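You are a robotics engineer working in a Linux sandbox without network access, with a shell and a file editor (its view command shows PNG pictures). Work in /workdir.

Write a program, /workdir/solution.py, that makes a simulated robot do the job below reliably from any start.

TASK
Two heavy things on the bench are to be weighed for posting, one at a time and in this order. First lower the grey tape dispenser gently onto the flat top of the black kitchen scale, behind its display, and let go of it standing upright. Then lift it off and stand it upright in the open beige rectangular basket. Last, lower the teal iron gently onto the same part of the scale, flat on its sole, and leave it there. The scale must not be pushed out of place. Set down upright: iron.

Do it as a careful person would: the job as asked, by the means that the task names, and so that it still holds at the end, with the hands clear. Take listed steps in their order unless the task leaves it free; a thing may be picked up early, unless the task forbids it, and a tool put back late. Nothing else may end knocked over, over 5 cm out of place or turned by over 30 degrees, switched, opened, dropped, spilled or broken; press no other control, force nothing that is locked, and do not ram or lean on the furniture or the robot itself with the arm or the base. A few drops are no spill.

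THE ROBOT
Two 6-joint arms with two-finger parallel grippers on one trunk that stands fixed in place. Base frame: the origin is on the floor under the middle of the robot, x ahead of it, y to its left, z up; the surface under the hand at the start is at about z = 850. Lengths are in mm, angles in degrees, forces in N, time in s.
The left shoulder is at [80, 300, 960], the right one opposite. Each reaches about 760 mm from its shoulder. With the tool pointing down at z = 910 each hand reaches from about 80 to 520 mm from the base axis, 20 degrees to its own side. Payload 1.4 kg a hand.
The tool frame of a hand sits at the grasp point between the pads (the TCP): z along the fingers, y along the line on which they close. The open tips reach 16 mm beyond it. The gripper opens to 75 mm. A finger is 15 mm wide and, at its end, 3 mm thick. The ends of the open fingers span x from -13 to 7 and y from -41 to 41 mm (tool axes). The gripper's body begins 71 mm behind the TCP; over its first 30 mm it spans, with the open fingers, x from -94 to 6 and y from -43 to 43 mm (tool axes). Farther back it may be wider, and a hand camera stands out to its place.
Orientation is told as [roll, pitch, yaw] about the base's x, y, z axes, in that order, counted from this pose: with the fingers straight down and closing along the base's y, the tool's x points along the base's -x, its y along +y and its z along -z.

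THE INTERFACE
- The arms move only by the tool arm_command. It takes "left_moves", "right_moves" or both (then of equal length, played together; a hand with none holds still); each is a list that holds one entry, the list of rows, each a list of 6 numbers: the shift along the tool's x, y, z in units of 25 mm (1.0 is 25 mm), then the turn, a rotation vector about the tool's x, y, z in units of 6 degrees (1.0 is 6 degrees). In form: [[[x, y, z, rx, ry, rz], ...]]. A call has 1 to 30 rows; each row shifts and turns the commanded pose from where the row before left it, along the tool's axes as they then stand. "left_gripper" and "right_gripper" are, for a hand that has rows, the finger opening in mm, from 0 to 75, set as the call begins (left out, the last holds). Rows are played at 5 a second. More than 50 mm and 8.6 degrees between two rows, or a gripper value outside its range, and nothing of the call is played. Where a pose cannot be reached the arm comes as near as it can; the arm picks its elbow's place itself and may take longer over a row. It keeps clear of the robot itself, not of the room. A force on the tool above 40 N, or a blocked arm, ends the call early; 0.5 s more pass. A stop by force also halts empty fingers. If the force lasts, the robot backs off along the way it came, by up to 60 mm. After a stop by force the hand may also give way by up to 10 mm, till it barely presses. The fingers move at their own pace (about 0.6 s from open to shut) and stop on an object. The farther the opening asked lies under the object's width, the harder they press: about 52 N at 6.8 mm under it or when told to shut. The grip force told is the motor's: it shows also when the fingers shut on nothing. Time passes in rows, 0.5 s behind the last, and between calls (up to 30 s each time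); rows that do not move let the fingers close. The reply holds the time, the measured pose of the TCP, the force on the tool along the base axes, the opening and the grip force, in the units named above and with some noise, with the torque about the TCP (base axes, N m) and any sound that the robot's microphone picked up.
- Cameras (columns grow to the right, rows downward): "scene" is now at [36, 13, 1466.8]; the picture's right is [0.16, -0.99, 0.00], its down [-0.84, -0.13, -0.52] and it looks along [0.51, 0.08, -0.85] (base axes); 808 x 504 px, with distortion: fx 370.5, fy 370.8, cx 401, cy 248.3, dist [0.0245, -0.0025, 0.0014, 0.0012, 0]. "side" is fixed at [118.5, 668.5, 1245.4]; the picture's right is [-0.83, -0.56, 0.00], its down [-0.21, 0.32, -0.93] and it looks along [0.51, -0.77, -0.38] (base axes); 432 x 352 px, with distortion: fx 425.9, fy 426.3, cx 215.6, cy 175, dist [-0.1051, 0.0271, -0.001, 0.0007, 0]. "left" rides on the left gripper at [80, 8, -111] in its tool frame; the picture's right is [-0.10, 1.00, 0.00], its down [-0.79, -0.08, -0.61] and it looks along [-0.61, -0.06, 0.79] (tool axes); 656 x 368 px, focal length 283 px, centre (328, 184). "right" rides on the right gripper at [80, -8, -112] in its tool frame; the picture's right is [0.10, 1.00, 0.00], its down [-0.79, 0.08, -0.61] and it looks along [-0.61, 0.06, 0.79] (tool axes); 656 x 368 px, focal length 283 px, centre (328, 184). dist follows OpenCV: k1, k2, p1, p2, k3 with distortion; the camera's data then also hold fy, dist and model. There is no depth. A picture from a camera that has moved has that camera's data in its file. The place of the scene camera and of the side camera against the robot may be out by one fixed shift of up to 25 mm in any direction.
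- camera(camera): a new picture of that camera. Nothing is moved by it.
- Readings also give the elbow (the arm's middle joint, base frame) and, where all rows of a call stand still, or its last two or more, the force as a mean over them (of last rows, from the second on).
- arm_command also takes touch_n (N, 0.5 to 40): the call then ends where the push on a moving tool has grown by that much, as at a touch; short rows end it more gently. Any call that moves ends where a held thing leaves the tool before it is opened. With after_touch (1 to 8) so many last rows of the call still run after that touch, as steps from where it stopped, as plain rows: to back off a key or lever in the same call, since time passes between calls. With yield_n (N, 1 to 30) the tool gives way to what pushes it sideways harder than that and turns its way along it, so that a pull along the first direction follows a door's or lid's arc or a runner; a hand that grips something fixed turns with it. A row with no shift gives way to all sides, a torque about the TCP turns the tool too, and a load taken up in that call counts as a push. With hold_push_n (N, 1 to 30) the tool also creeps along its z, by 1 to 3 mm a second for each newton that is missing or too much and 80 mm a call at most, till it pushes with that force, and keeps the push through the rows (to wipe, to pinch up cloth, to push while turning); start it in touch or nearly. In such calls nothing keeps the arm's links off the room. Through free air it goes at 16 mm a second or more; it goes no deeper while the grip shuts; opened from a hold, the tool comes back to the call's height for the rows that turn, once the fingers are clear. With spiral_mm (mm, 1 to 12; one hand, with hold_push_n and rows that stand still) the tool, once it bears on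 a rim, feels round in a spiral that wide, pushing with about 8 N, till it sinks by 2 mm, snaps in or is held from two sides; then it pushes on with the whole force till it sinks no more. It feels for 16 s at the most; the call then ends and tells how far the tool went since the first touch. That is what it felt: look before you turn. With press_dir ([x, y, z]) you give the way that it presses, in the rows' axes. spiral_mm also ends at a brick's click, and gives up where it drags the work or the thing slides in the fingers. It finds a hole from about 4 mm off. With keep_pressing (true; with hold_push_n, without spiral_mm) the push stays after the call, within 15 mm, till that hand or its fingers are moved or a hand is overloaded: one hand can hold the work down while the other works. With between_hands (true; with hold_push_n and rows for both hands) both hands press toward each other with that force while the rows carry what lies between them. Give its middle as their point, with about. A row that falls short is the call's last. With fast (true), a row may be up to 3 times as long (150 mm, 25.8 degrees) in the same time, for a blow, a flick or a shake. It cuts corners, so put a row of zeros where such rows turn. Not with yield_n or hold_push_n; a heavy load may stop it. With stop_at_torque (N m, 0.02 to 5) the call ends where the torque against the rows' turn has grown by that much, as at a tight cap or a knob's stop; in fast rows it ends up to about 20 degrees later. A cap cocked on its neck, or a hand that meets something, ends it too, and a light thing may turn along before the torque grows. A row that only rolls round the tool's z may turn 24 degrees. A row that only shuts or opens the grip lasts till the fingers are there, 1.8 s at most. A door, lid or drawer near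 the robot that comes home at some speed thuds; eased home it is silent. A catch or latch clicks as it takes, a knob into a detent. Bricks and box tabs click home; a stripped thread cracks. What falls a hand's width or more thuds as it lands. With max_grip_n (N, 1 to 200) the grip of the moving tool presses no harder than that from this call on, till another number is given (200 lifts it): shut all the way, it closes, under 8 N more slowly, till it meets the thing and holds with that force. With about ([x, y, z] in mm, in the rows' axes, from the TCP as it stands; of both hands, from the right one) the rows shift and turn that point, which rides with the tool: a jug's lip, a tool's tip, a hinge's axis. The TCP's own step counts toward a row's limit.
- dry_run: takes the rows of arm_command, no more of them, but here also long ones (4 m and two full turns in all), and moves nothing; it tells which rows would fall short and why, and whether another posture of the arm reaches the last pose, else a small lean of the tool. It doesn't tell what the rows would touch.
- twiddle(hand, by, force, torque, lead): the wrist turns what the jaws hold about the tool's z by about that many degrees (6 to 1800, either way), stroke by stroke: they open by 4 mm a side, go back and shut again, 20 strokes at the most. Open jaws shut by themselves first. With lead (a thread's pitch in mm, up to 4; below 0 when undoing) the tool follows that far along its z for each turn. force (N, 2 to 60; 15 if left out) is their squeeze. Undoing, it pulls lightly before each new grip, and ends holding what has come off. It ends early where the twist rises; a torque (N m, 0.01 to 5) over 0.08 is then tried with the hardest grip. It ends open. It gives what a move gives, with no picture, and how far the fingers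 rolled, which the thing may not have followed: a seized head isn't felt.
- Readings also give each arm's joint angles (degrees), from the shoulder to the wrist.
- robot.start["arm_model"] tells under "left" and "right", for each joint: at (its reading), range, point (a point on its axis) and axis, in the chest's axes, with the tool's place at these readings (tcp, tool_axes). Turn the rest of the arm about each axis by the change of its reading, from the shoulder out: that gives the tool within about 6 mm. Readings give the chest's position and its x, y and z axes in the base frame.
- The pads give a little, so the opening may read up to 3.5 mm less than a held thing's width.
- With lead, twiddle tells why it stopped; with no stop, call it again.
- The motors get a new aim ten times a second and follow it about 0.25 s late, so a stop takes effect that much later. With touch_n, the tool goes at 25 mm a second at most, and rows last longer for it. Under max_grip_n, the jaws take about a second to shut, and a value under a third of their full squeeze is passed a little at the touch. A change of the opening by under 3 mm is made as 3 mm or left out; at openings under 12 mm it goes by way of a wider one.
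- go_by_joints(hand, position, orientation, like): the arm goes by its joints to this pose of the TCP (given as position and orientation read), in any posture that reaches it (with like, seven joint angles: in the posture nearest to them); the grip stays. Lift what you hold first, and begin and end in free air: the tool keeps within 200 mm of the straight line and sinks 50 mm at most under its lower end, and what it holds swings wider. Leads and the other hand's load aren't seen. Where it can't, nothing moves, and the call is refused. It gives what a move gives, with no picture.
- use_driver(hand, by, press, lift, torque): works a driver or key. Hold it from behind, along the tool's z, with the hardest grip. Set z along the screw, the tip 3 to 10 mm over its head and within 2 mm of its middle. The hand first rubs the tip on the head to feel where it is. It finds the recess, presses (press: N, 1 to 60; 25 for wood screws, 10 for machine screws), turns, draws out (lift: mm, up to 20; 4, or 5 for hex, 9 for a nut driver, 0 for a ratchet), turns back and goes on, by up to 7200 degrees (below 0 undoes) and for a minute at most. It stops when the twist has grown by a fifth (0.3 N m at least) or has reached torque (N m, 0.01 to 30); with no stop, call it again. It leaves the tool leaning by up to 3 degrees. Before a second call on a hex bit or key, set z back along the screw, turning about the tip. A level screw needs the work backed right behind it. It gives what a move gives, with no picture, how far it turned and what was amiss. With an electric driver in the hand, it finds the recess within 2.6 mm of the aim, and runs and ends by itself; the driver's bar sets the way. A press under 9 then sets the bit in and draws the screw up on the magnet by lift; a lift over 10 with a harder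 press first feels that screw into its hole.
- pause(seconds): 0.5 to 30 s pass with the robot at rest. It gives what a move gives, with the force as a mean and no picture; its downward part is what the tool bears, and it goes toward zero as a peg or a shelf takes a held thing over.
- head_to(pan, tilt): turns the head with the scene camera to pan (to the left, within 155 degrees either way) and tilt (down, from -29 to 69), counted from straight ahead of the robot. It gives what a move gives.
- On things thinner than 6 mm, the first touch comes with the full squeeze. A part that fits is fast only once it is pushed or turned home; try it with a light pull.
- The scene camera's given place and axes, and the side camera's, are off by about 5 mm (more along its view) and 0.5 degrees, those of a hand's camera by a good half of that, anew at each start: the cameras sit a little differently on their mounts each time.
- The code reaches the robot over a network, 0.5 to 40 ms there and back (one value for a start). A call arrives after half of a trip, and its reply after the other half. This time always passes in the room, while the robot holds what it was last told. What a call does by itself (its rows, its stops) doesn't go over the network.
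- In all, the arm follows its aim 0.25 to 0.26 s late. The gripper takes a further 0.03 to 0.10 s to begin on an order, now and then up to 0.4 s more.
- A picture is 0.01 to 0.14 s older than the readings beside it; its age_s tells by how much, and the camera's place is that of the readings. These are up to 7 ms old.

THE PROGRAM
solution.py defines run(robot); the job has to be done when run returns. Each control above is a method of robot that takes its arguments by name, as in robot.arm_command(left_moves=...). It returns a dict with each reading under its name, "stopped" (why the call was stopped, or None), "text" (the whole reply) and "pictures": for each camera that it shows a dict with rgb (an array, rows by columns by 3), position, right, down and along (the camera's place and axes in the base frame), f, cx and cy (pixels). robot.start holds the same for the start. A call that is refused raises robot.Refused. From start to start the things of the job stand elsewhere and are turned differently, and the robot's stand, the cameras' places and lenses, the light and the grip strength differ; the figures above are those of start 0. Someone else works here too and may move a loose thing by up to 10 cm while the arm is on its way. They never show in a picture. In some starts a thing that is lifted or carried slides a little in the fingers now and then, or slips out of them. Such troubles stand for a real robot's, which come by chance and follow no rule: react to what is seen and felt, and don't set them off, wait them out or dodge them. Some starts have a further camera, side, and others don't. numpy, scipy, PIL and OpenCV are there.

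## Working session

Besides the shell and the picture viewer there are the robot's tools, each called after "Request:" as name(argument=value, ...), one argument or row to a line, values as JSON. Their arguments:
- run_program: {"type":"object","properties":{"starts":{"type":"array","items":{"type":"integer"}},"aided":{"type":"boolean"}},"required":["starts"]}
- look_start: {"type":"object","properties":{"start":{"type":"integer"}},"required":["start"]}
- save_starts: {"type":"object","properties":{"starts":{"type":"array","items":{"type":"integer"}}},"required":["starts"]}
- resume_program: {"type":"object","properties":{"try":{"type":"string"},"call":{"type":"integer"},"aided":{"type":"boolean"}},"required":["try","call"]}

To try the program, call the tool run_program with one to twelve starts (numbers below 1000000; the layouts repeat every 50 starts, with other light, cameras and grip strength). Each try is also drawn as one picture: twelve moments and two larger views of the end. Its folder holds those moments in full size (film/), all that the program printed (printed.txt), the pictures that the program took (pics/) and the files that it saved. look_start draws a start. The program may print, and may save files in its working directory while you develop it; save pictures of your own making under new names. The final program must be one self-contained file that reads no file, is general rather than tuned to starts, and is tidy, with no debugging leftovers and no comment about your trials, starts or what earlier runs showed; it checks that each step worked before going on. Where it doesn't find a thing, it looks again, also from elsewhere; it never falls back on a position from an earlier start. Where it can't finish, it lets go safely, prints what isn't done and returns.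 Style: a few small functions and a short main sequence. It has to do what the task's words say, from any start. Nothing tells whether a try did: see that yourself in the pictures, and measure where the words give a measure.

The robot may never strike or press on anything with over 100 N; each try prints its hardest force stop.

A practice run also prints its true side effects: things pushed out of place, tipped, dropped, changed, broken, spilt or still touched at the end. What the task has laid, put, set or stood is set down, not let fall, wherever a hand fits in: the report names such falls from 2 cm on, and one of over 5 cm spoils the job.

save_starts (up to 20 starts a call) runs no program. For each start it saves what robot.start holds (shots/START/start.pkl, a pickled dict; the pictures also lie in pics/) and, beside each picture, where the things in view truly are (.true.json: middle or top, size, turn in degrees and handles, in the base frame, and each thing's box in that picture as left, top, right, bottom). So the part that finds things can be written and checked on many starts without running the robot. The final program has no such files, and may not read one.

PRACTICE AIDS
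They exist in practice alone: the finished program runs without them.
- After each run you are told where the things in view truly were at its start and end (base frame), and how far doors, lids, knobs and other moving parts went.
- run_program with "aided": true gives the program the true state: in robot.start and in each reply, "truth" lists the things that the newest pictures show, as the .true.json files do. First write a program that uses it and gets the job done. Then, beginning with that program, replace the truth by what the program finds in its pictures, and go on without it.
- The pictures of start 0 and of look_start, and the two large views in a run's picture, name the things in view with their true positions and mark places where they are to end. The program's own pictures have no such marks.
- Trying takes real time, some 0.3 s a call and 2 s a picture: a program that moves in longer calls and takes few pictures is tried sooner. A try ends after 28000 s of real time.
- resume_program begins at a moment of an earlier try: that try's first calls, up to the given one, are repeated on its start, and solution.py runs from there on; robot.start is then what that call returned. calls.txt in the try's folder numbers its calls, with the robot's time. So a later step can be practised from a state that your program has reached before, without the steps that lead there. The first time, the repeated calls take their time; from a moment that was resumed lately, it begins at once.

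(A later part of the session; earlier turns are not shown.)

View /workdir/tmp/m3.png

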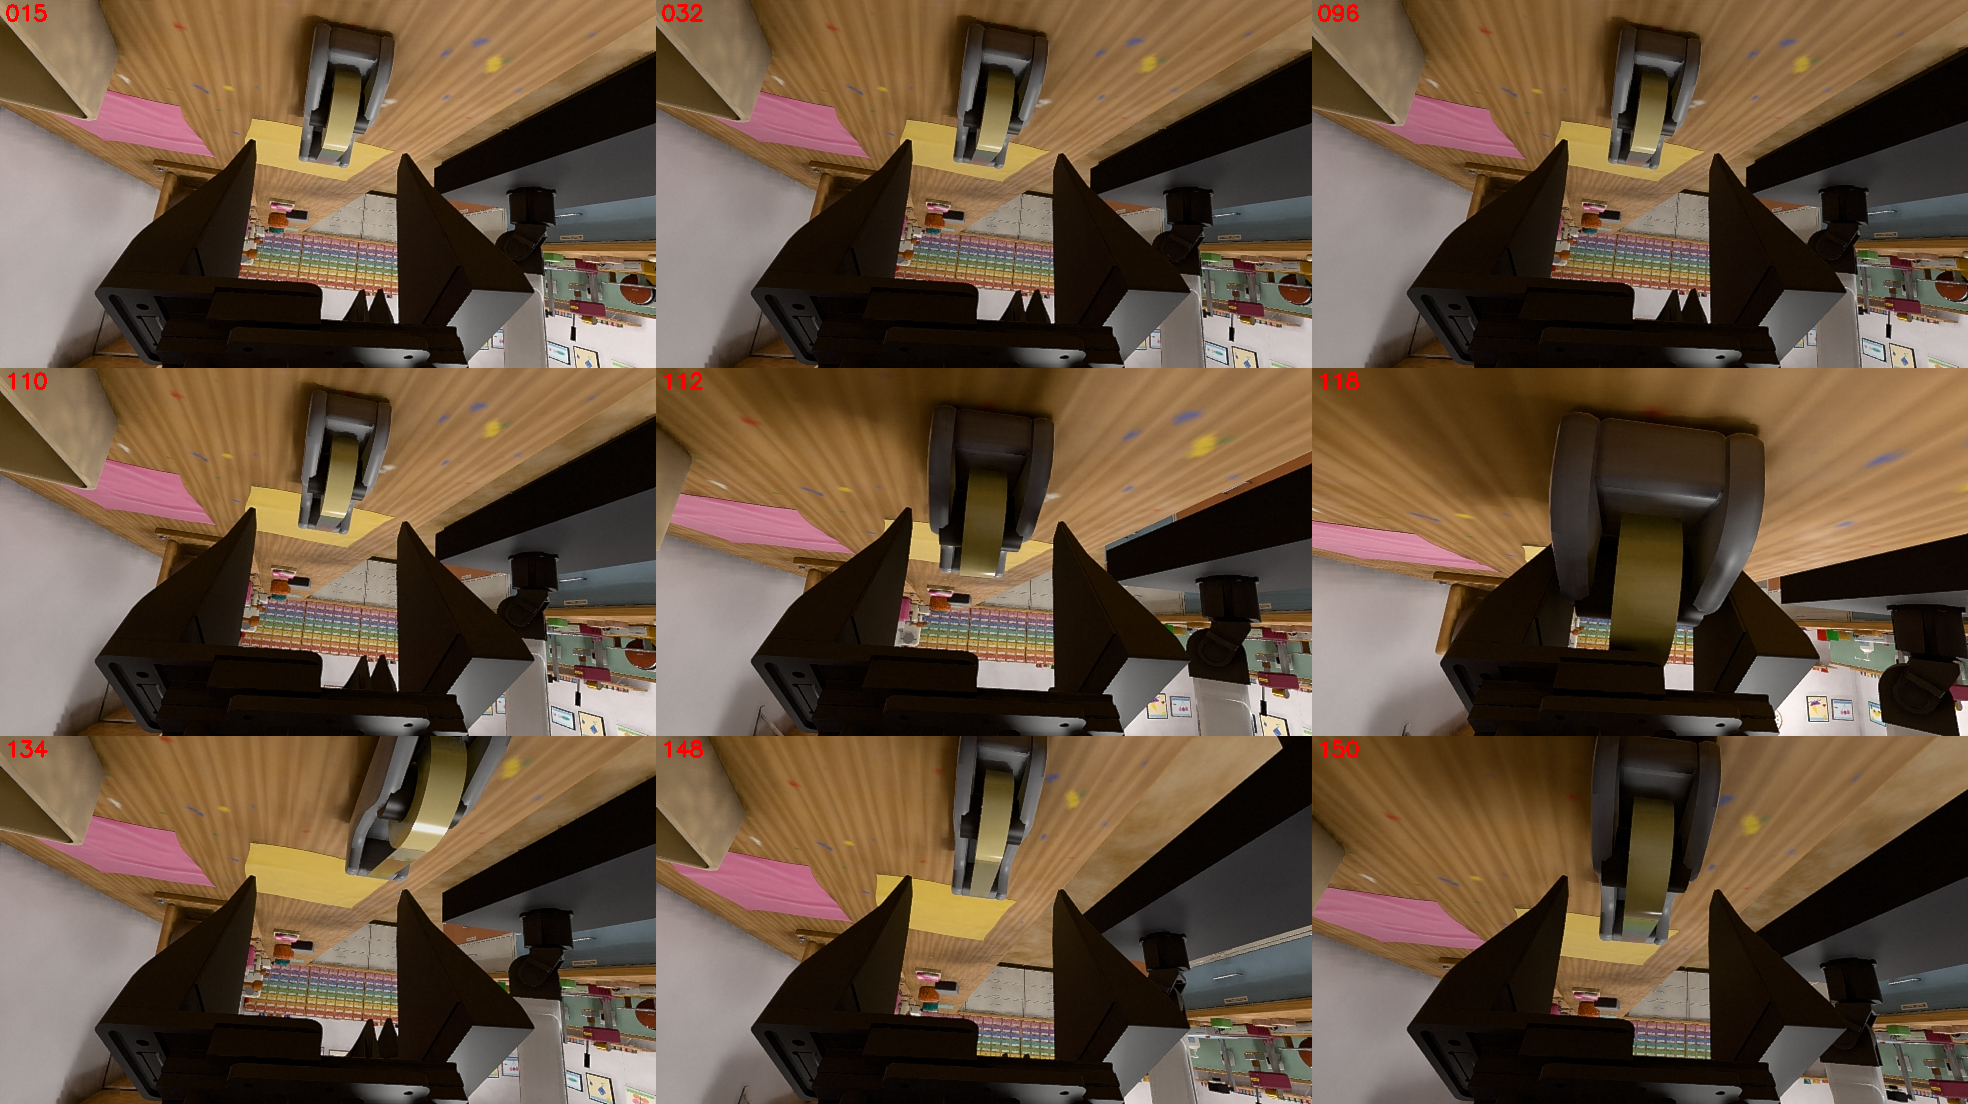

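```bash
cd /workdir && sed -n 330,800p solution.py
```

```text
def in_basket(T, places):
    return support_at(T, places) == 'basket' and T[2, 3] < BENCH + FLOOR + 20


def resting(name, T, places):
    """The pose that a thing sinks to from T: level, or leaning if it is partly on the scale or on the basket's rim."""
    inside = in_basket(T, places)
    T = standing(T[0, 3], T[1, 3], BENCH, yaw_of(T))
    if name not in FOOTPRINTS:
        return T
    heights = np.array([FLOOR]) if inside else ground(name, T, places)
    if np.ptp(heights) == 0:
        return T @ shift(z=heights[0])
    points = np.c_[np.ones(len(heights)), FOOTPRINTS[name][:, :2]]
    z, pitch, roll = linprog((1, WEIGHTS[name][1][0], 0), -points, -heights, bounds=(None, None)).x
    return T @ shift(z=z) @ turn('y', -np.degrees(np.arctan(pitch))) @ turn('x', np.degrees(np.arctan(roll)))


def without(places, *names):
    return {name: T for name, T in places.items() if name not in names}


def peril(spare, scale):
    """About 1 at a limit, falling toward 0 with room to spare."""
    return np.exp(np.minimum(-spare / scale, 3)) * np.maximum(1, -spare / scale - 2)


def hand_risk(side, T, places, on_scale=False):
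    """Risk of an open hand at each of the poses T, from the end of the arm's reach and from things near it."""
    risk = np.array(peril(ease(side, T) + 2, 3))
    near = risk < 3
    body, fingers = apply(T[near], GRIPPER_BODY), apply(T[near], OPEN_FINGERS)
    risk[near] += (peril(np.minimum(clearance(body, places), body[..., 2].min(-1) - BENCH), 4)
                   + peril(clearance(fingers, without(places, 'scale') if on_scale else places) + 2, 4))
    return risk


# ---------------------------------------------------------------- planning


def dispenser_grips():
    """Tool poses in the dispenser's frame, and their risks: the shallower a grip, the less it forgives a slide."""
    cutter_side = [(2, 22, tilt, .02) for tilt in range(-30, 41, 10)] + [(8, 25, 47, .03), (16, 31, 53, .07), (26, 38, 58, .16)]
    roll_side = ([(10, 23, tilt, .02) for tilt in range(-30, 41, 10)]
                 + [(16, 27, 47, .03), (22, 32, 53, .07), (30, 38, 57, .14), (34, 43, 60, .26), (34, 67, 66, .5)])
    x, z, tilt, risk, flip = np.array([(*g, 0) for g in cutter_side] + [(*g, 180) for g in roll_side]).T
    return shift(x, 0, z) @ turn('z', flip) @ turn('y', -tilt) @ DOWN, risk


def iron_grips():
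    """Tool poses round the handle, right over the iron's weight and a little past the handle's axis."""
    roll, pitch, flip = grid(np.arange(-49, 50, 7), np.arange(-48, 49, 8), [0, 180])
    G = shift(14, 0, 129) @ turn('x', roll) @ turn('y', pitch) @ turn('z', flip) @ DOWN @ shift(x=6, z=6)
    own = clearance(apply(G, HAND_POINTS), {'iron': np.eye(4)})
    return G, peril(own, 4) + .1 * (roll / 45) ** 2 + .05 * (pitch / 45) ** 2


def width_at(name, grip):
    """How wide the thing is between the pads: the iron's handle, the roll of tape or the dispenser's body."""
    return 30 if name == 'iron' else 19 if grip[2, 3] > 55 else 57


LOW_CARRY, HIGH_CARRY = 44, RIM + 16
GRIPS = {'dispenser': dispenser_grips(), 'iron': iron_grips()}


def scale_spots(name, places):
    """Poses on the middle of the pan, clear of the display and of the other things."""
    spots = places['scale'] @ standing(PAN_MIDDLE, 0, PAN, np.arange(0, 360, 5))
    others = dict(without(places, name, 'scale'), display=places['scale'])
    lengthwise = (inv(places['scale']) @ spots)[:, 0, 0] ** 2
    return spots, peril(clearance(apply(spots @ shift(z=12), FOOTPRINTS[name]), others), 4) + .3 * lengthwise * (name == 'iron')


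def basket_spots(name, places):
    """Poses on the basket's floor, clear of its walls; a thing that has fallen in is set down again where it stands."""
    if stands_on('basket', name, places):
        return places[name][None], np.zeros(1)
    x, y, yaw = grid(np.arange(-16, 17, 4), np.arange(-42, 43, 6), np.arange(0, 360, 6))
    spots = standing(x, y, FLOOR, yaw)
    spare = (BASKET_INSIDE - np.abs(apply(spots, FOOTPRINTS[name])[..., :2])).min((1, 2))
    return places['basket'] @ spots[spare > 2], peril(spare[spare > 2] + 1, 4)


def bench_spots(name, places):
    """Poses near the present one, turned any way, no nearer to the bench's edge than it or the scale."""
    T = places[name]
    x, y, yaw = grid([0, 35, 70], [-30, 0, 30], np.arange(0, 360, 10))
    spots = standing(T[0, 3] + x, T[1, 3] + y, BENCH, yaw)
    feet = apply(spots @ shift(z=9), FOOTPRINTS[name])
    edge = min(apply(T, FOOTPRINTS[name])[:, 0].min(), places['scale'][0, 3] - 150)
    risk = peril(clearance(feet, without(places, name)), 8) + peril(feet[..., 0].min(1) - edge + 12, 4)
    return spots, risk + np.hypot(x, y) / 5000


SPOTS = {'scale': scale_spots, 'basket': basket_spots, None: bench_spots}


def lifted(side, T, height, leans=(0,)):
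    """The tool poses T raised by `height`, with the fingers lifted by the least of `leans` that brings them well into reach."""
    options = np.array([shift(z=height + .7 * lean) @ T @ turn('y', -lean) for lean in leans])
    best = np.minimum(ease(side, options), 5).argmax(0)
    return np.take_along_axis(options, best[None, ..., None, None], 0)[0]


def spot_risks(side, name, grips, spots, places, support):
    """Risk of each grip (rows) at each spot (columns), also just above it."""
    T = spots @ grips[:, None]
    above = lifted(side, T, BENCH + LOW_CARRY - spots[:, 2, 3])
    if support == 'basket':
        above = lifted(side, T, BENCH + HIGH_CARRY - spots[:, 2, 3], (0, 4, 8))
    return hand_risk(side, T, without(places, name), support == 'scale') + peril(ease(side, above) + 2, 3)


def between(A, B, share):
    """Upright poses on the way from A to B."""
    place = A[:3, 3] + np.array(share)[..., None] * (B[..., :3, 3] - A[:3, 3])
    return standing(*place.T, yaw_of(A) + share * wrap(yaw_of(B) - yaw_of(A)))


def best_route(side, name, places, stops):
    """Total risk, and the grip and the spot for the first leg, of the safest way through `stops` with a new grip at each."""
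    grips, grip_risk = GRIPS[name]
    arrive = None
    for support, spots, spot_risk in reversed(stops):
        risks = spot_risks(side, name, grips, spots, places, support)
        onward = 0 if arrive is None else (risks + arrive.min(1, keepdims=True)).min(0)
        arrive = risks + spot_risk + onward + grip_risk[:, None]
    total = arrive + spot_risks(side, name, grips, places[name][None], places, support_at(places[name], places))
    total += np.abs(wrap(yaw_of(spots) - yaw_of(places[name]))) / 3000
    for share in (.25, .5, .75):
        total += peril(ease(side, shift(z=30) @ between(places[name], spots, share) @ grips[:, None]) + 6, 3)
    g, s = np.unravel_index(total.argmin(), total.shape)
    return total[g, s], grips[g], spots[s]


def standoff(side, T, back, places):
    """A pose about `back` mm behind T, looking at it, that the arm reaches with room to spare."""
    lean, swing, nearer = grid(np.arange(-32, 41, 8), [0, -15, 15, -30, 30] if back > 100 else [0], [0, .15, .3])
    poses = shift(*T[:3, 3]) @ turn('z', swing) @ shift(*-T[:3, 3]) @ T @ turn('y', -lean) @ shift(z=back * (nearer - 1))
    points = apply(poses, HAND_POINTS)
    room = np.minimum(clearance(points, places), points[..., 2].min(-1) - BENCH)
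    return poses[np.argmin(peril(ease(side, poses), 3) + peril(room, 9) + (abs(lean) + 2 * abs(swing)) / 250 + nearer / 2)]


def carry_way(side, name, grip, begin, end, places):
    """Tool poses that take a thing from over `begin` to over `end`: upright, and no higher than what it has to pass."""
    level = between(begin, end, np.linspace(0, 1, 13))
    level[:, 2, 3] = BENCH
    heights = np.arange(LOW_CARRY, 240, 4)
    room = clearance(apply(shift(z=heights)[:, None] @ level, np.vstack([FOOTPRINTS[name], apply(grip, HAND_POINTS)])), places)
    ends = [LOW_CARRY if np.isin(ground(name, T, places), (0, PAN)).all() else HIGH_CARRY for T in (begin, end)]
    margin = min(12, *(room[np.searchsorted(heights, z), i] - 3 for z, i in zip(ends, (0, -1))))
    z = heights[(room > margin).argmax(0)] + 4
    z[[0, -1]] = ends
    return lifted(side, shift(z=ndimage.maximum_filter1d(z, 3)) @ level @ grip, 0, range(0, 15, 2))


def drawn_in(side, T):
    """The tool pose T, moved toward the shoulder as far as the arm needs to reach it."""
    x, y, _ = T[:3, 3] - BASES[side]
    return shift(*np.array([x, y]) / np.hypot(x, y) * np.clip(joints_for(side, T)[1] - 4, -30, 0)) @ T


def basket_entry(side, grip, spot, margin=0):
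    """Tool poses that dip the near end of the dispenser into the basket first, and then the far end.

    The farther the basket, the steeper the dip; one that is just out of reach is drawn along a little by the near end.
    Each end keeps `margin` mm more from its wall while it passes the rim."""
    far = np.sign(grip[0, 2])

    def dipped(height, ahead, pitch):
        return spot @ shift(far * (ahead - 75), 0, RIM - FLOOR + height) @ turn('y', -far * pitch) @ shift(far * 75) @ grip
    steep = next((pitch for pitch in range(10, 26, 2) if ease(side, dipped(12, 10, pitch)) > 4), 26)
    pull = drawn_in(side, spot @ grip) @ inv(spot @ grip)
    return [dipped(12 + margin / 2, 10 + margin, steep), dipped(-10, 10 + margin, steep),
            pull @ dipped(-13, -margin, .9 * steep), pull @ dipped(-30, -1 - margin, steep / 2 - 2)]


# ---------------------------------------------------------------- seeing

# log(red/green), log(green/blue) and log brightness against those of the bench top; then their spreads
COLOURS = {'wood': (0, 0, 0, .04, .09, .45), 'shade': (.05, .1, -.8, .07, .2, .4),
           'beige': (-.09, -.13, -.05, .035, .075, .4), 'tape': (-.2, -.11, .1, .045, .09, .4),
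           'olive': (-.15, .12, -.15, .04, .11, .4), 'grey': (-.28, -.52, -.2, .06, .09, .33),
           'black': (-.24, -.48, -1.35, .11, .22, .33), 'white': (-.27, -.5, .5, .06, .08, .25),
           'teal': (-.65, -.5, 0, .14, .08, .4), 'deep': (-1.6, -.55, -.7, .35, .12, .5),
           'yellow': (-.12, .95, 0, .08, .35, .4), 'pink': (.35, -.8, .3, .15, .15, .4)}
KNOB_WEIGHT = 4  # from near, the iron's deep teal knobs count for more than its glossy flanks, which mirror the bench


def colour_chances(log, close_up, woods):
    """For each colour of a part, a map of the chance that a pixel shows it; `woods` gathers the bench's colour as seen."""
    hue = np.dstack([log[..., 0] - log[..., 1], log[..., 1] - log[..., 2], log.mean(2)])
    wood = (np.abs(hue[..., 0] - .33) < .17) & (np.abs(hue[..., 1] - .65) < .33) & (hue[..., 2] > 3.9)
    woods.append(np.median(hue[wood], 0) if wood.mean() > .03 else np.float32([.28, .5, 4.7]))
    hue -= np.r_[np.median(woods, 0)[:2], woods[-1][2]]
    like = {name: (1 + (((hue - np.float32(c[:3])) / np.float32(c[3:])) ** 2).sum(2) / 6) ** -4.5 / float(np.prod(c[3:])) ** .5
            for name, c in COLOURS.items()}
    total = sum(like.values())
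    p = {name: value / total for name, value in like.items()}
    darker = expit((cv2.GaussianBlur(hue[..., 2], (0, 0), 3 if close_up else 2) - hue[..., 2]) / .03)
    return dict(p, display=p['white'] + p['grey'] + p['teal'], plate=p['black'] + close_up * p['grey'],
                grey=p['grey'] + p['white'] + .8 * close_up * p['black'], handle=p['grey'] + p['white'],
                tape=p['tape'] + p['olive'], beige=p['beige'] + p['tape'], finger=expit(-5 * (hue[..., 2] + .75)),
                hollow=darker * sum(p[name] for name in ('beige', 'tape', 'olive', 'shade', 'wood')))


class View:
    """An undistorted picture with its camera's pose; `hidden` marks pixels that tell nothing."""

    def __init__(self, picture, woods=None):
        self.focal = np.array([picture['f'], picture.get('fy', picture['f'])], float)
        self.centre = np.array([picture['cx'], picture['cy']], float)
        self.rgb = np.ascontiguousarray(picture['rgb'])
        if 'dist' in picture:
            matrix = np.vstack([np.c_[np.diag(self.focal), self.centre], [0, 0, 1]])
            self.rgb = cv2.undistort(self.rgb, matrix, np.array(picture['dist'], float))
        axes = np.array([picture['right'], picture['down'], picture['along']]).T
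        self.told = self.pose = frame(picture['position'], Rotation.from_matrix(axes).as_rotvec())
        self.log = np.log(cv2.GaussianBlur(self.rgb.astype(np.float32), (0, 0), 0.7) + 6)
        self.close_up = 'dist' not in picture
        self.chance = colour_chances(self.log, self.close_up, [] if woods is None else woods)
        self.hidden = np.zeros(self.rgb.shape[:2], np.uint8)

    def pixels(self, camera_points):
        return camera_points[..., :2] / np.maximum(camera_points[..., 2:], 1) * self.focal + self.centre

    def project(self, points):
        return self.pixels(apply(inv(self.pose), points))

    def rays(self, pixels):
        return np.c_[(pixels - self.centre) / self.focal, np.ones(len(pixels))]

    def hide(self, parts, T, margin):
        for part in parts:
            points = apply(inv(self.pose) @ T, part.points)
            if points[:, 2].max() > 8:
                hull = cv2.convexHull(self.pixels(points).clip(-9999, 9999).astype(np.int32))
                cv2.fillConvexPoly(self.hidden, hull, 1)
                cv2.polylines(self.hidden, [hull], True, 1, 2 * margin)


def sample(image, pixels, outside=0):
    u, v = (pixels[..., i].astype(np.float32) for i in (0, 1))
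    return cv2.remap(image, u, v, cv2.INTER_LINEAR, borderValue=outside)


def depths(view, parts, T, pixels):
    """How far behind each pixel each of the parts lies; a last row stands for the background."""
    camera = inv(T) @ view.pose
    rays = view.rays(pixels) @ camera[:3, :3].T
    rows = []
    for part in parts:
        slope = rays @ part.planes[:, :3].T
        t = -(part.planes @ camera[:, 3]) / np.where(slope == 0, 1e-9, slope)
        enter, leave = np.where(slope < 0, t, 0).max(1), np.where(slope >= 0, t, np.inf).min(1)
        rows.append(np.where((enter < leave) & (enter > 0), enter, np.inf))
    return np.array([*rows, np.full(len(rays), 1e6)])


def outline(view, parts, T):
    """Points (camera frame) where a colour of the thing ends, their normals in the picture, and that colour."""
    points, normals, owner = [np.zeros((0, 3))], [np.zeros((0, 2))], [np.zeros(0, int)]
    for i, part in enumerate(parts):
        corners = apply(inv(view.pose) @ T, part.points)
        if corners[:, 2].min() < 8:
            continue
        a = corners[cv2.convexHull(view.pixels(corners).astype(np.float32), returnPoints=False)[:, 0]]
        b = np.roll(a, -1, 0)
        side = view.pixels(b) - view.pixels(a)
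        length = np.linalg.norm(side, axis=1) + 1e-9
        ends = np.r_[0, np.cumsum(length)]
        along = np.arange(1.2, ends[-1], 2.5)
        k = np.searchsorted(ends, along) - 1
        t = ((along - ends[k]) / length[k])[:, None]
        t = t * a[k, 2:] / (t * a[k, 2:] + (1 - t) * b[k, 2:])
        points.append(a[k] * (1 - t) + b[k] * t)
        normals.append((side / length[:, None])[k, ::-1] * [1, -1])
        owner.append(np.full(len(k), i))
    points, normals, owner = map(np.concatenate, (points, normals, owner))
    pixels = view.pixels(points)
    keep = ((pixels > 3) & (pixels < np.array(view.hidden.shape[::-1]) - 4)).all(1)
    keep[keep] = view.hidden[tuple(pixels[keep, ::-1].round().astype(int).T)] == 0
    points, normals, owner, pixels = points[keep], normals[keep], owner[keep], pixels[keep]
    colours = np.array([part.colour for part in parts] + [''])
    keep = depths(view, parts, T, pixels - .5 * normals).argmin(0) == owner
    keep &= colours[depths(view, parts, T, pixels + .8 * normals).argmin(0)] != colours[owner]
    return points[keep], normals[keep], colours[owner[keep]]


def seek_edges(view, points, normals, colours, reach):
    """For each outline point the offset (pixels) to where its colour is seen to end, and a weight; then the share that match."""
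    steps = np.arange(-2.5 * reach - 3, 2.5 * reach + 3.01, .5)
    pixels = view.pixels(points)[:, None] + steps[:, None] * normals[:, None]
    profile = np.zeros(pixels.shape[:2], np.float32)
    for colour in set(colours):
        profile[colours == colour] = sample(view.chance[colour], pixels[colours == colour])
    taps = np.arange(-6, 7)
    kernel = -np.sign(taps) * (1 - np.abs(taps) / (taps[-1] + 1.5))
    kernel /= kernel.clip(0).sum()
    drop = ndimage.correlate1d(profile, kernel, axis=1, mode='nearest').clip(0)
    inside = ndimage.correlate1d(profile, kernel.clip(0), axis=1, mode='nearest')
    change = np.linalg.norm(ndimage.correlate1d(sample(view.log, pixels), kernel, axis=1, mode='nearest'), axis=2)
    like = evidence = np.maximum(drop, .8 * inside * change / (change + .25)) ** 4 * (sample(view.hidden, pixels, 1) == 0)
    if reach < 2:
        contrast = np.linalg.norm(np.gradient(sample(view.rgb.astype(np.float32), pixels), axis=1), axis=2)
        like = np.sqrt(like * like.max(1, keepdims=True)) * (contrast / (contrast.max(1, keepdims=True) + 2)) ** 4
    like = like * np.exp(-.5 * (steps / reach) ** 2)
    peak = like * (np.abs(steps - steps[like.argmax(1), None]) < 2.1)
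    near = evidence[:, np.abs(steps) < 1.6].max(1)
    matched = np.average(near / (near + .03), weights=np.where(view.close_up & (colours == 'deep'), KNOB_WEIGHT, 1))
    return (peak * steps).sum(1) / (peak.sum(1) + 1e-9), like.max(1) / (like.max(1) + .03), float(matched)


def fit(view, parts, T, doubt, start=None):
    """Move the pose T, whose covariance is `doubt`, till the outline lies on the seen edges.

    Returns the pose, its covariance, the share of the outline that matches, and the number of outline points."""
    change = np.zeros(6) if start is None else offset(start, T)
    reach = None
    while True:
        found = displaced(T, change)
        points, normals, colours = outline(view, parts, found)
        if len(points) < 12:
            return found, doubt, 0.0, len(points)
        scaled = normals * view.focal / points[:, 2:]
        push = np.c_[scaled, -(scaled * points[:, :2]).sum(1) / points[:, 2]] @ view.pose[:3, :3].T
        J = np.c_[push, np.cross(apply(view.pose, points) - found[:3, 3], push)]
        reach = .7 * reach if reach else np.clip(1.5 * np.sqrt((J @ doubt * J).sum(1).mean()), 3, 20 if start is None else 6)
        offsets, weights, matched = seek_edges(view, points, normals, colours, max(reach, 1.5))
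        step = np.zeros(6)
        for _ in range(6):
            w = weights / (1 + ((offsets - J @ step) / (.6 * max(reach, 1.5))) ** 2) / (1.5 * max(reach, 2)) ** 2
            left = inv(J.T @ (J * w[:, None]) + inv(doubt))
            step = left @ (J.T @ (w * offsets) - inv(doubt) @ change)
        change = change + step
        if reach < 1.2:
            return displaced(T, change), left, matched, len(points)


def slide(view, parts, T, radius, stiff_height=1e4):
    """Slide the thing over its level by up to `radius` mm to where its colours fit best.

    Returns that pose, and the pixels that speak for it less those against it as a share of its area."""
    corners = apply(T, np.concatenate([part.points for part in parts]))
    middle = corners.mean(0)
    depth = apply(inv(view.pose), [middle])[0, 2]
    size = np.array(view.hidden.shape[::-1])
    low, high = (f(view.project(corners), 0).clip(-size // 4, size + size // 4) for f in (np.min, np.max))
    if depth < 30 or (high - low).min() < 4:
        return T, 0.0
    stride = max(1.0, np.sqrt((high - low).prod()) / 36)
    low, high = low - 4 * stride, high + 4 * stride
    extra = int(min(radius * view.focal[0] / depth, size[1]) / stride)
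    cells = np.mgrid[-extra:(high - low)[1] // stride + 1 + extra, -extra:(high - low)[0] // stride + 1 + extra]
    pixels = low + stride * np.dstack(cells[::-1])
    inner = pixels[extra:pixels.shape[0] - extra, extra:pixels.shape[1] - extra]
    colours = np.array([part.colour.replace('hollow', 'beige') for part in parts] + [''])
    shown = colours[depths(view, parts, T, inner.reshape(-1, 2)).argmin(0)].reshape(inner.shape[:2])
    chance = {colour: sample(view.chance[colour], pixels) for colour in set(colours) - {'', 'handle'}}
    own, clear = np.minimum(sum(chance.values()), 1), sample(view.hidden, pixels, 1) == 0
    votes = sum(cv2.matchTemplate((p + 1.2 * own - 1) * clear, np.float32(shown == colour), cv2.TM_CCORR)
                for colour, p in chance.items())
    around = ndimage.binary_dilation(shown != '', iterations=4) & (shown == '')
    votes -= cv2.matchTemplate(1.5 * own * clear, np.float32(around), cv2.TM_CCORR)
    best = (np.array(np.unravel_index(votes.argmax(), votes.shape))[::-1] - extra) * stride
    ray = view.pose[:3, :3] @ view.rays(view.project([middle]) + best)[0]
    weighted = ray * [1, 1, stiff_height]
    moved = view.pose[:3, 3] + ray * (weighted @ (middle - view.pose[:3, 3])) / (weighted @ ray) - middle
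    area = np.float32(np.isin(shown, list(chance)))
    seen = cv2.matchTemplate(np.float32(clear), area, cv2.TM_CCORR).ravel()[votes.argmax()]
    return shift(*moved) @ T, float(votes.max() / max(1, seen, area.sum() / 2))


def likely_places(view, parts, count=4):
    """Places over the bench where the thing's two main colours gather."""
    xs, ys = np.arange(250, 930, 6.0), np.arange(-650, 500, 6.0)
    x, y = grid(xs, ys)
    pixels = view.project(np.c_[x, y, np.full(len(x), BENCH + 30)]).reshape(len(xs), len(ys), 2)
    amount = 1
    for colour in list(dict.fromkeys(part.colour for part in parts if part.colour not in ('handle', 'hollow')))[:2]:
        chance = ndimage.grey_opening(sample(view.chance[colour], pixels) * (sample(view.hidden, pixels, 1) == 0), 2)
        amount = amount * (ndimage.gaussian_filter(chance, 5) - ndimage.gaussian_filter(chance, 16)).clip(0)
    peaks = np.flatnonzero(amount == ndimage.maximum_filter(amount, 15))
    return [(x[k], y[k]) for k in peaks[np.argsort(-amount.ravel()[peaks])][:count]]


def rate(view, parts, T, doubt):
    """Fit a thing near T; returns the pose, and a score from its outline and its colours."""
    T, _, matched, count = fit(view, parts, T, doubt)
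    return T, (matched + slide(view, parts, T, 0)[1] / 4) * min(1, count / 60)


def rest_doubt(T):
    """Covariance of a pose at rest that is only roughly known."""
    return spread((5, 5, 3), (3, 3, 8)) if lean_of(T) > 2 else spread((5, 5, .1), (.1, .1, 8))


def search(view, name, places):
    """Look for a thing all over the bench; returns the pose that fits best."""
    parts, results = SHAPES[name], []
    spots = likely_places(view, parts)
    for heading in range(0, 360, 40):
        guesses = [standing(x, y, BENCH + 6, heading + more) for x, y in spots for more in (0, 10, 20, 30)]
        T, _ = max((slide(view, parts, T, 50) for T in guesses), key=lambda found: found[1])
        for height in (0, RIM) if support_at(T, places) == 'basket' else (0,):
            rest = slide(view, parts, resting(name, shift(z=height) @ T, places), 25 + height / 2)[0]
            results.append(rate(view, parts, rest, rest_doubt(rest)))
    return max(results, key=lambda found: found[1])[0]


def grain(view, blur):
    """The direction of the edge at each pixel, as a vector at twice its angle that is about 1 long on a clear edge."""
    v, u = np.gradient(cv2.GaussianBlur(view.log, (0, 0), 1), axis=(0, 1))
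    field = np.dstack([(u * u - v * v).sum(2), (2 * u * v).sum(2)]) / ((u * u + v * v).sum(2, keepdims=True) + .015 ** 2)
    return cv2.GaussianBlur(field, (0, 0), blur)


class Hold:
    """Follows a thing's slide between the pads, by the edges that it showed in the hand's camera when it was gripped."""

    SEARCHES = ((4, np.arange(-8, 9, 2), np.arange(0, 46, 1.5), np.arange(-18, 19, 1.5)), (1.5, *[np.arange(-2, 2.1, .5)] * 3))

    def __init__(self, view, parts, tool, grip, opening):
        field = grain(view, 1)
        pixels = np.argwhere(np.linalg.norm(field, axis=2) > .4)[::5, ::-1]
        depth = depths(view, parts, tool @ inv(grip), pixels).min(0)
        own = np.flatnonzero(depth < depths(view, finger_parts(opening - 4), tool, pixels).min(0))
        own = own[::len(own) // 500 + 1]
        self.points, self.grain = view.rays(pixels[own]) * depth[own, None], field[tuple(pixels[own, ::-1].T)]
        self.first = self.grip = grip

    def grip_in(self, view, tool):
        """The tool's pose in the thing's frame, as a later picture shows it."""
        mount, down = inv(view.pose) @ tool, -self.first[2, :3] * (1, 0, 1)
        best = np.zeros(3)
        for blur, *steps in self.SEARCHES:
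            tries = np.transpose(grid(*steps)) + best
            slides = shift(*(tries[:, :2] @ [np.cross(down, (0, 1, 0)), down]).T) @ turn('y', tries[:, 2])
            seen = sample(grain(view, blur), view.pixels(apply(mount @ slides @ inv(mount), self.points)))
            likeness = (seen * self.grain).sum((1, 2)) / (self.grain ** 2).sum()
            scores = likeness - np.linalg.norm(tries * (2.5, 1, 1.5), axis=1) / 700
            best = tries[scores.argmax()]
        if scores.max() > .3:
            self.grip = self.first @ inv(slides[scores.argmax()])
        return self.grip


# ---------------------------------------------------------------- keeping track

JOINT_DOUBT = np.diag(np.radians([.6, .9, .5, 1.2, 1.0, 2.0]) ** 2)
JOINT_PLAY = np.diag(np.radians([.12, .2, .2, .5, .5, .7]) ** 2)
ERROR_DOUBTS = {'scene camera': spread(13, .6), 'left camera': spread((1.6, 2, 3), .3), 'right camera': spread((1.6, 2, 3), .3),
                'left': JOINT_DOUBT, 'right': JOINT_DOUBT}


class Tracker:
    """A Kalman filter over the poses of the things, the errors of the cameras' mounts and those of the arms' joints."""

    def __init__(self):
        self.places = {}
        self.errors = {key: np.zeros(6) for key in ERROR_DOUBTS}
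        self.slots = {key: slice(6 * i, 6 * i + 6) for i, key in enumerate([*ERROR_DOUBTS, *SHAPES])}
        self.doubt = block_diag(*ERROR_DOUBTS.values(), np.zeros((6 * len(SHAPES),) * 2))

    def loosen(self, key, doubt):
        self.doubt[self.slots[key], self.slots[key]] += doubt

    def put(self, name, T, doubt):
```

```bash
cd /workdir && sed -n 800,1110p solution.py
```

```text
    def put(self, name, T, doubt):
        self.places[name] = T
        self.doubt[self.slots[name]] = self.doubt[:, self.slots[name]] = 0
        self.loosen(name, doubt)

    def true_tool(self, side, q):
        return tool_at(side, q + np.degrees(self.errors[side]))

    def correct(self, view):
        """Give the view the pose that its camera is believed to have."""
        view.pose = view.told @ frame(*np.split(self.errors[view.camera + ' camera'], 2))
        if view.camera in BASES:
            view.pose = self.true_tool(view.camera, view.joints) @ inv(tool_at(view.camera, view.joints)) @ view.pose

    def seen_from(self, view, name):
        """A thing's pose against the camera of a view, which stays the same while that camera's error is learnt."""
        self.correct(view)
        return inv(view.pose) @ self.places[name]

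    def mask(self, view, name, place):
        """Hide what is in front of a thing at that place: the robot, and the nearer parts of the other things."""
        self.correct(view)
        view.hidden = view.robot_mask.copy()

        def distance(T, part):
            return np.linalg.norm(apply(T, part.points).mean(0) - view.pose[:3, 3])
        own = distance(place, SOLIDS[name][0]) if name in FOOTPRINTS else np.inf
        for other, T in without(self.places, name, 'scale').items():
            view.hide([p for p in (SOLIDS if other == 'basket' else SHAPES)[other] if distance(T, p) < own], T, 3)

    def sensitivity(self, view, T, name):
        """How the seen pose T of a thing (or of the fingers, with no name) depends on the filter's state."""
        H = np.zeros((6, len(self.doubt)))
        H[:, self.slots[view.camera + ' camera']] = -lever(view.pose, T) @ block_diag(view.pose[:3, :3], view.pose[:3, :3])
        if name:
            H[:, self.slots[name]] = np.eye(6)
        if name and view.camera in BASES:
            H[:, self.slots[view.camera]] = -lever(tool_at(view.camera, view.joints), T) @ jacobian(view.camera, view.joints)
        return H

    def weigh(self, view, parts, T, name):
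        """Fit a thing near its believed pose T and, if it is there, learn from that.

        Returns the share of its outline that matches: 0 if it is not there, None if too little of it is in view."""
        H = self.sensitivity(view, T, name)
        ray = np.r_[T[:3, 3] - view.pose[:3, 3], 0, 0, 0]
        doubt = H @ self.doubt @ H.T + spread(.003 * np.linalg.norm(ray) + .4, .6) + np.outer(ray, ray) * .007 ** 2
        starts = [None] + ([slide(view, parts, T, 45, 1)[0]] if np.trace(doubt[:3, :3]) > 12 ** 2 else [])
        found, left, matched, count = max((fit(view, parts, T, doubt, start) for start in starts), key=lambda result: result[2])
        change = offset(found, T)
        if count < 25:
            return None
        if matched < .35 or change @ inv(doubt) @ change > 30:
            return 0.0
        gain = self.doubt @ H.T @ inv(doubt)
        self.doubt -= gain @ (doubt - left) @ gain.T
        for key in self.errors:
            self.errors[key] += gain[self.slots[key]] @ change
        for key in self.places:
            self.places[key] = displaced(self.places[key], gain[self.slots[key]] @ change)
        return matched

    def observe(self, view, name):
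        self.mask(view, name, self.places[name])
        return self.weigh(view, SHAPES[name], self.places[name], name)

    def observe_fingers(self, view, opening):
        """The fingertips' place in the picture tells how the hand's camera sits."""
        self.correct(view)
        view.hidden = np.zeros_like(view.robot_mask)
        view.hidden[205:] = 1
        return self.weigh(view, fingertip_parts(opening), self.true_tool(view.camera, view.joints), None)

    def rivals(self, name, T):
        """Poses that are easily mistaken for T: further along the thing's length, or on and off an edge that is near."""
        along = [resting(name, T @ shift(x), self.places) for x in (-90, -60, -30, 30, 60, 90)]
        around = [resting(name, shift(10 * np.cos(a), 10 * np.sin(a)) @ T, self.places) for a in np.arange(8) * np.pi / 4]
        around += [resting(name, shift(z=z) @ T, self.places) for z in (-RIM, RIM)]
        return along + [S for S in around if gap(S, T)[1] > 5]

    def review(self, view, name, guesses):
        """Change over to one of the guesses if it fits clearly better than the believed pose. Returns the best score."""
        unsure, slack = (spread(4, 1.5), 25) if view.camera in BASES else (spread((3, 3, .5), 0), 10)
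        rated = []
        for T in [self.places[name], *guesses]:
            self.mask(view, name, T)
            T, score = rate(view, SHAPES[name], T, rest_doubt(T) + unsure)
            rated.append((T, score - gap(T, self.places[name])[0] / 4000))
        (held, least), (T, score) = rated[0], max(rated, key=lambda found: found[1])
        changed = score > max(least + .06, .5) and max(np.array(gap(T, held)) / (slack, 5)) > 1
        if changed:
            self.put(name, resting(name, T, self.places) if view.camera in BASES else T, 9 * rest_doubt(T))
        return score

    def find(self, view, name):
        """Look for a thing in a scene picture, near its last place and everywhere else; returns whether it was found."""
        known = name in self.places
        if known:
            self.loosen(name, spread((4, 4, 0), (0, 0, 3)))
            if name not in FOOTPRINTS and (self.observe(view, name) or 0) > .5:
                return True
        self.correct(view)
        view.hidden = view.robot_mask.copy()
        T, before = search(view, name, self.places), dict(self.places)
        if not known:
            self.put(name, T, 36 * rest_doubt(T))
        guesses = [T, *self.rivals(name, T), *self.rivals(name, self.places[name])] if name in FOOTPRINTS else [T]
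        if self.review(view, name, guesses) < (.42 if known else .55):
            self.places.clear()
            self.places.update(before)
            return False
        self.observe(view, name)
        self.loosen(name, spread((9, 9, 0), (0, 0, 4)) * (name == 'basket'))
        return True


# ---------------------------------------------------------------- moving an arm

STIFFNESS = np.array([80, 80, 80, 10, 10, 10]) * 1000.0  # N mm per radian
FRICTION, FRICTION_PER_MM = np.array([.2, .1, .27, .42, .35, .3]), np.array([0, .0015, .0004, 0, 0, 0])  # degrees of lag
AIM_LOW = np.maximum(JOINT_LOW, [-999, -999, ELBOW_BEND + 6, -999, -999, -999])
NO_LOAD, MOST_LAG, WIDTH_SLACK, NEARLY_OPEN = np.zeros(4), 58, 7, 70


class Trouble(Exception):
    """A step did not work; the message says how."""


def tool_reading(reply, side):
    angles = Rotation.from_euler('xyz', reply[side + '_orientation'], degrees=True)
    return frame(reply[side + '_position'], angles.as_rotvec()) @ DOWN


def paced(poses, step):
    """The poses for each row of each call that goes through `poses`, starting and ending softly, by about `step` mm a row."""
    gaps = np.array([gap(A, B) for A, B in zip(poses, poses[1:])])
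    marks = np.r_[0, np.cumsum((gaps / (step, 1 + step / 7)).max(1) + 1e-6)]
    calls = int(marks[-1] / 17) + 1
    time = np.linspace(0, 1, int(1.4 * marks[-1] / calls) + 6)[1:]
    shares = np.r_[time - np.sin(2 * np.pi * time) / (2 * np.pi), 1]
    indices = np.interp((np.arange(calls)[:, None] + shares) * marks[-1] / calls, marks, np.arange(len(poses))) - 1e-9
    return [[blend(poses[int(i)], poses[int(i) + 1], i % 1) for i in call] for call in indices]


class Arm:
    """An arm with soft joints. Its rows lead the wanted pose by what load and friction will take away."""

    def __init__(self, robot, side, tracker):
        self.robot, self.side, self.tracker = robot, side, tracker
        self.read(robot.start)
        self.aim = tool_at(side, self.joints)
        self.mount = inv(self.aim) @ View(robot.start['pictures'][side]).told
        self.load, self.grip, self.width, self.hold, self.woods = NO_LOAD, None, None, None, []

    def read(self, reply):
        """Take in the readings of a reply; returns why its call was stopped, or None."""
        self.joints = joints_for(self.side, tool_reading(reply, self.side))[0]
        self.opening, self.posture = reply[self.side + '_width'], list(reply[self.side + '_joint angles'])
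        return reply['stopped']

    @property
    def holding(self):
        """Whether the fingers are shut on the part that they were meant to grip."""
        return self.grip is not None and abs(self.opening - self.width) < WIDTH_SLACK

    @property
    def pose(self):
        """Where the tool is believed to be."""
        return self.tracker.true_tool(self.side, self.joints)

    def sag(self, q, load):
        """Degrees that each joint gives under a load: a weight (N) and its moment arm times that weight (tool axes)."""
        moment = np.cross(tool_at(self.side, q)[:3, :3] @ load[1:], (0, 0, 1))
        return np.degrees(jacobian(self.side, q).T @ np.r_[0, 0, load[0], moment] / STIFFNESS)

    def check(self, reply):
        """Take in the reply to a move. After a stop, hold the arm where it is."""
        stopped = self.read(reply)
        if self.load.any() and not self.holding:
            stopped = 'the held thing left the tool'
        if stopped:
            self.aim, self.load = tool_at(self.side, self.joints), self.load * ('left the tool' not in stopped)
            self.read(self.aim_at(tool_at(self.side, self.joints + self.sag(self.joints, self.load))))
            raise Trouble(stopped)

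    def aim_at(self, T):
        """Command the pose T outright; rows only change the commanded pose."""
        angles = Rotation.from_matrix((T @ DOWN)[:3, :3]).as_euler('xyz', degrees=True)
        try:
            reply = self.robot.go_by_joints(hand=self.side, position=T[:3, 3].tolist(), orientation=angles.tolist(),
                                            like=self.posture)
        except self.robot.Refused:
            reply = self.send(self.rows_through([T])[:30])
        self.aim = T
        return reply

    def rows_through(self, aims):
        """Rows of arm_command that lead from the present aim through these."""
        way = [self.aim]
        for A, B in zip([self.aim, *aims], aims):
            pieces = int(max(np.array(gap(A, B)) / (49, 8.4))) + 1
            way += [blend(A, B, (piece + 1) / pieces) for piece in range(pieces)]
        return [np.r_[step[:3, 3] / 25, np.degrees(rotvec(step)) / 6].tolist() for step in inv(way[:-1]) @ way[1:]]

    def send(self, rows, **options):
        try:
            return self.robot.arm_command(**{self.side + '_moves': [rows]}, **options)
        except self.robot.Refused as refusal:
            raise Trouble(f'a move was refused ({refusal})')

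    def play(self, aims, **options):
        """Go through the aims by rows."""
        rows, self.aim = self.rows_through(aims), aims[-1]
        for first in range(0, len(rows), 30):
            self.check(self.send(rows[first:first + 30], **options))

    def stride(self, aims, step):
        """Go through the aims by the joints, about `step` mm at a time."""
        for aim in aims:
            if aim is aims[-1] or max(np.array(gap(self.aim, aim)) / (step, 1 + step / 7)) > .7:
                self.check(self.aim_at(aim))

    def follow(self, poses, load, step):
        """Go through the wanted poses, while the load changes over to `load`.

        Rows that end with the arm far behind its aim count as blocked, so a load that sags that much goes in short strides."""
        last = self.joints
        lead = joints_for(self.side, self.aim)[0] - last - self.sag(last, self.load)
        aims = []
        for share, T in zip(np.arange(1, len(poses) + 1) / len(poses), poses):
            q = joints_for(self.side, reachable(self.side, T))[0] - np.degrees(self.tracker.errors[self.side])
            friction = FRICTION + FRICTION_PER_MM * np.hypot(*(T[:2, 3] - BASES[self.side][:2]))
            lead = np.clip(lead + 3 * (q - last), np.minimum(lead, -friction), np.maximum(lead, friction))
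            sag = self.sag(q, self.load + share * (load - self.load))
            aims.append(tool_at(self.side, np.clip(q + lead + sag, AIM_LOW, JOINT_HIGH)))
            last = q
        self.load = load
        if load.any() and gap(aims[-1], tool_at(self.side, last))[0] > MOST_LAG:
            self.stride(aims, step)
        else:
            self.play(aims)

    def move(self, *poses, step):
        for call in paced([self.pose, *poses], step):
            self.follow(call, self.load, step)

    def reach(self, *poses, step):
        """Move, and make up for what the arm falls behind."""
        self.move(*poses, step=step)
        for _ in range(2):
            if max(np.array(gap(self.pose, poses[-1])) / (1.5, 1)) > 1:
                self.move(poses[-1], step=step)

    def bear(self, load, rows):
        """Take up a load, or hand it over to a support, without moving."""
        self.follow([self.pose] * rows, load, 20)

    def fingers(self, opening):
        self.play([self.aim] * 3, **{self.side + '_gripper': opening})

    def release(self):
        """Stop pushing and open the fingers; if something holds them up, take them off it, or they would carry it along."""
        self.load = NO_LOAD
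        for _ in range(3):
            with suppress(Trouble):
                self.play([blend(self.aim, tool_at(self.side, self.joints), share) for share in (.3, .7, 1)])
                self.fingers(75)
                break
        if self.opening < NEARLY_OPEN:
            self.fingers((self.opening + self.width) / 2)

    def travel(self, T):
        """Take the empty hand to T by its joints, in an arc over the things on the bench."""
        begin, end = joints_for(self.side, self.pose)[0], joints_for(self.side, T)[0]
        shares = np.linspace(0, 1, 13)[1:, None]
        straight, arc = begin + shares * (end - begin), np.sin(np.pi * shares).clip(0) ** .7 * [0, -1, 0, 0, 0, 0]
        ways = [np.array([tool_at(self.side, q) for q in straight + height * arc]) for height in (0, 8, 16, 24, 32)]
        room = [min(45, clearance(apply(way[:-1], HAND_POINTS), self.tracker.places).min()) for way in ways]
        self.move(*ways[int(np.argmax(room))], step=40)

    def look(self):
        """A picture from the hand's camera, with the fingers masked."""
        view = View(self.robot.camera(camera=self.side)['pictures'][self.side], self.woods)
        self.joints = view.joints = joints_for(self.side, view.told @ inv(self.mount))[0]
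        view.camera = self.side
        view.hide(finger_parts(self.opening), view.told @ inv(self.mount), 8)
        view.robot_mask = view.hidden.copy()
        self.tracker.loosen(self.side, JOINT_PLAY)
        return view

    def parts(self):
        """The arm's shape in the base frame."""
        frames = link_frames(self.side, self.joints)
        links = [ball(A[:3, 3], 55) + ball(B[:3, 3], 48) for A, B in zip(frames[1:4], frames[2:5])]
        hand = np.vstack([apply(self.pose, GRIPPER_BODY), ball(frames[4][:3, 3], 45)])
        fingers = [apply(self.pose, part.points) for part in finger_parts(self.opening)]
        return [Part('', points) for points in links + [hand] + fingers]


# ---------------------------------------------------------------- the job

SIGNS = {'left': 1, 'right': -1}
PARKING = {side: standing(250, 520 * sign, 1080, 50 * sign) @ turn('y', -20) @ DOWN for side, sign in SIGNS.items()}
LOOKOUTS = {side: standing(280, 210 * sign, 1080, -18 * sign) @ turn('y', -17) @ DOWN for side, sign in SIGNS.items()}
HEAD_POSES = ((-5, 50), (15, 42), (-28, 55))
STEPS = (('dispenser', ['scale', 'basket']), ('dispenser', ['basket']), ('iron', ['scale']))


def report(trouble):
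    print(f'Trouble: {trouble}.')
```

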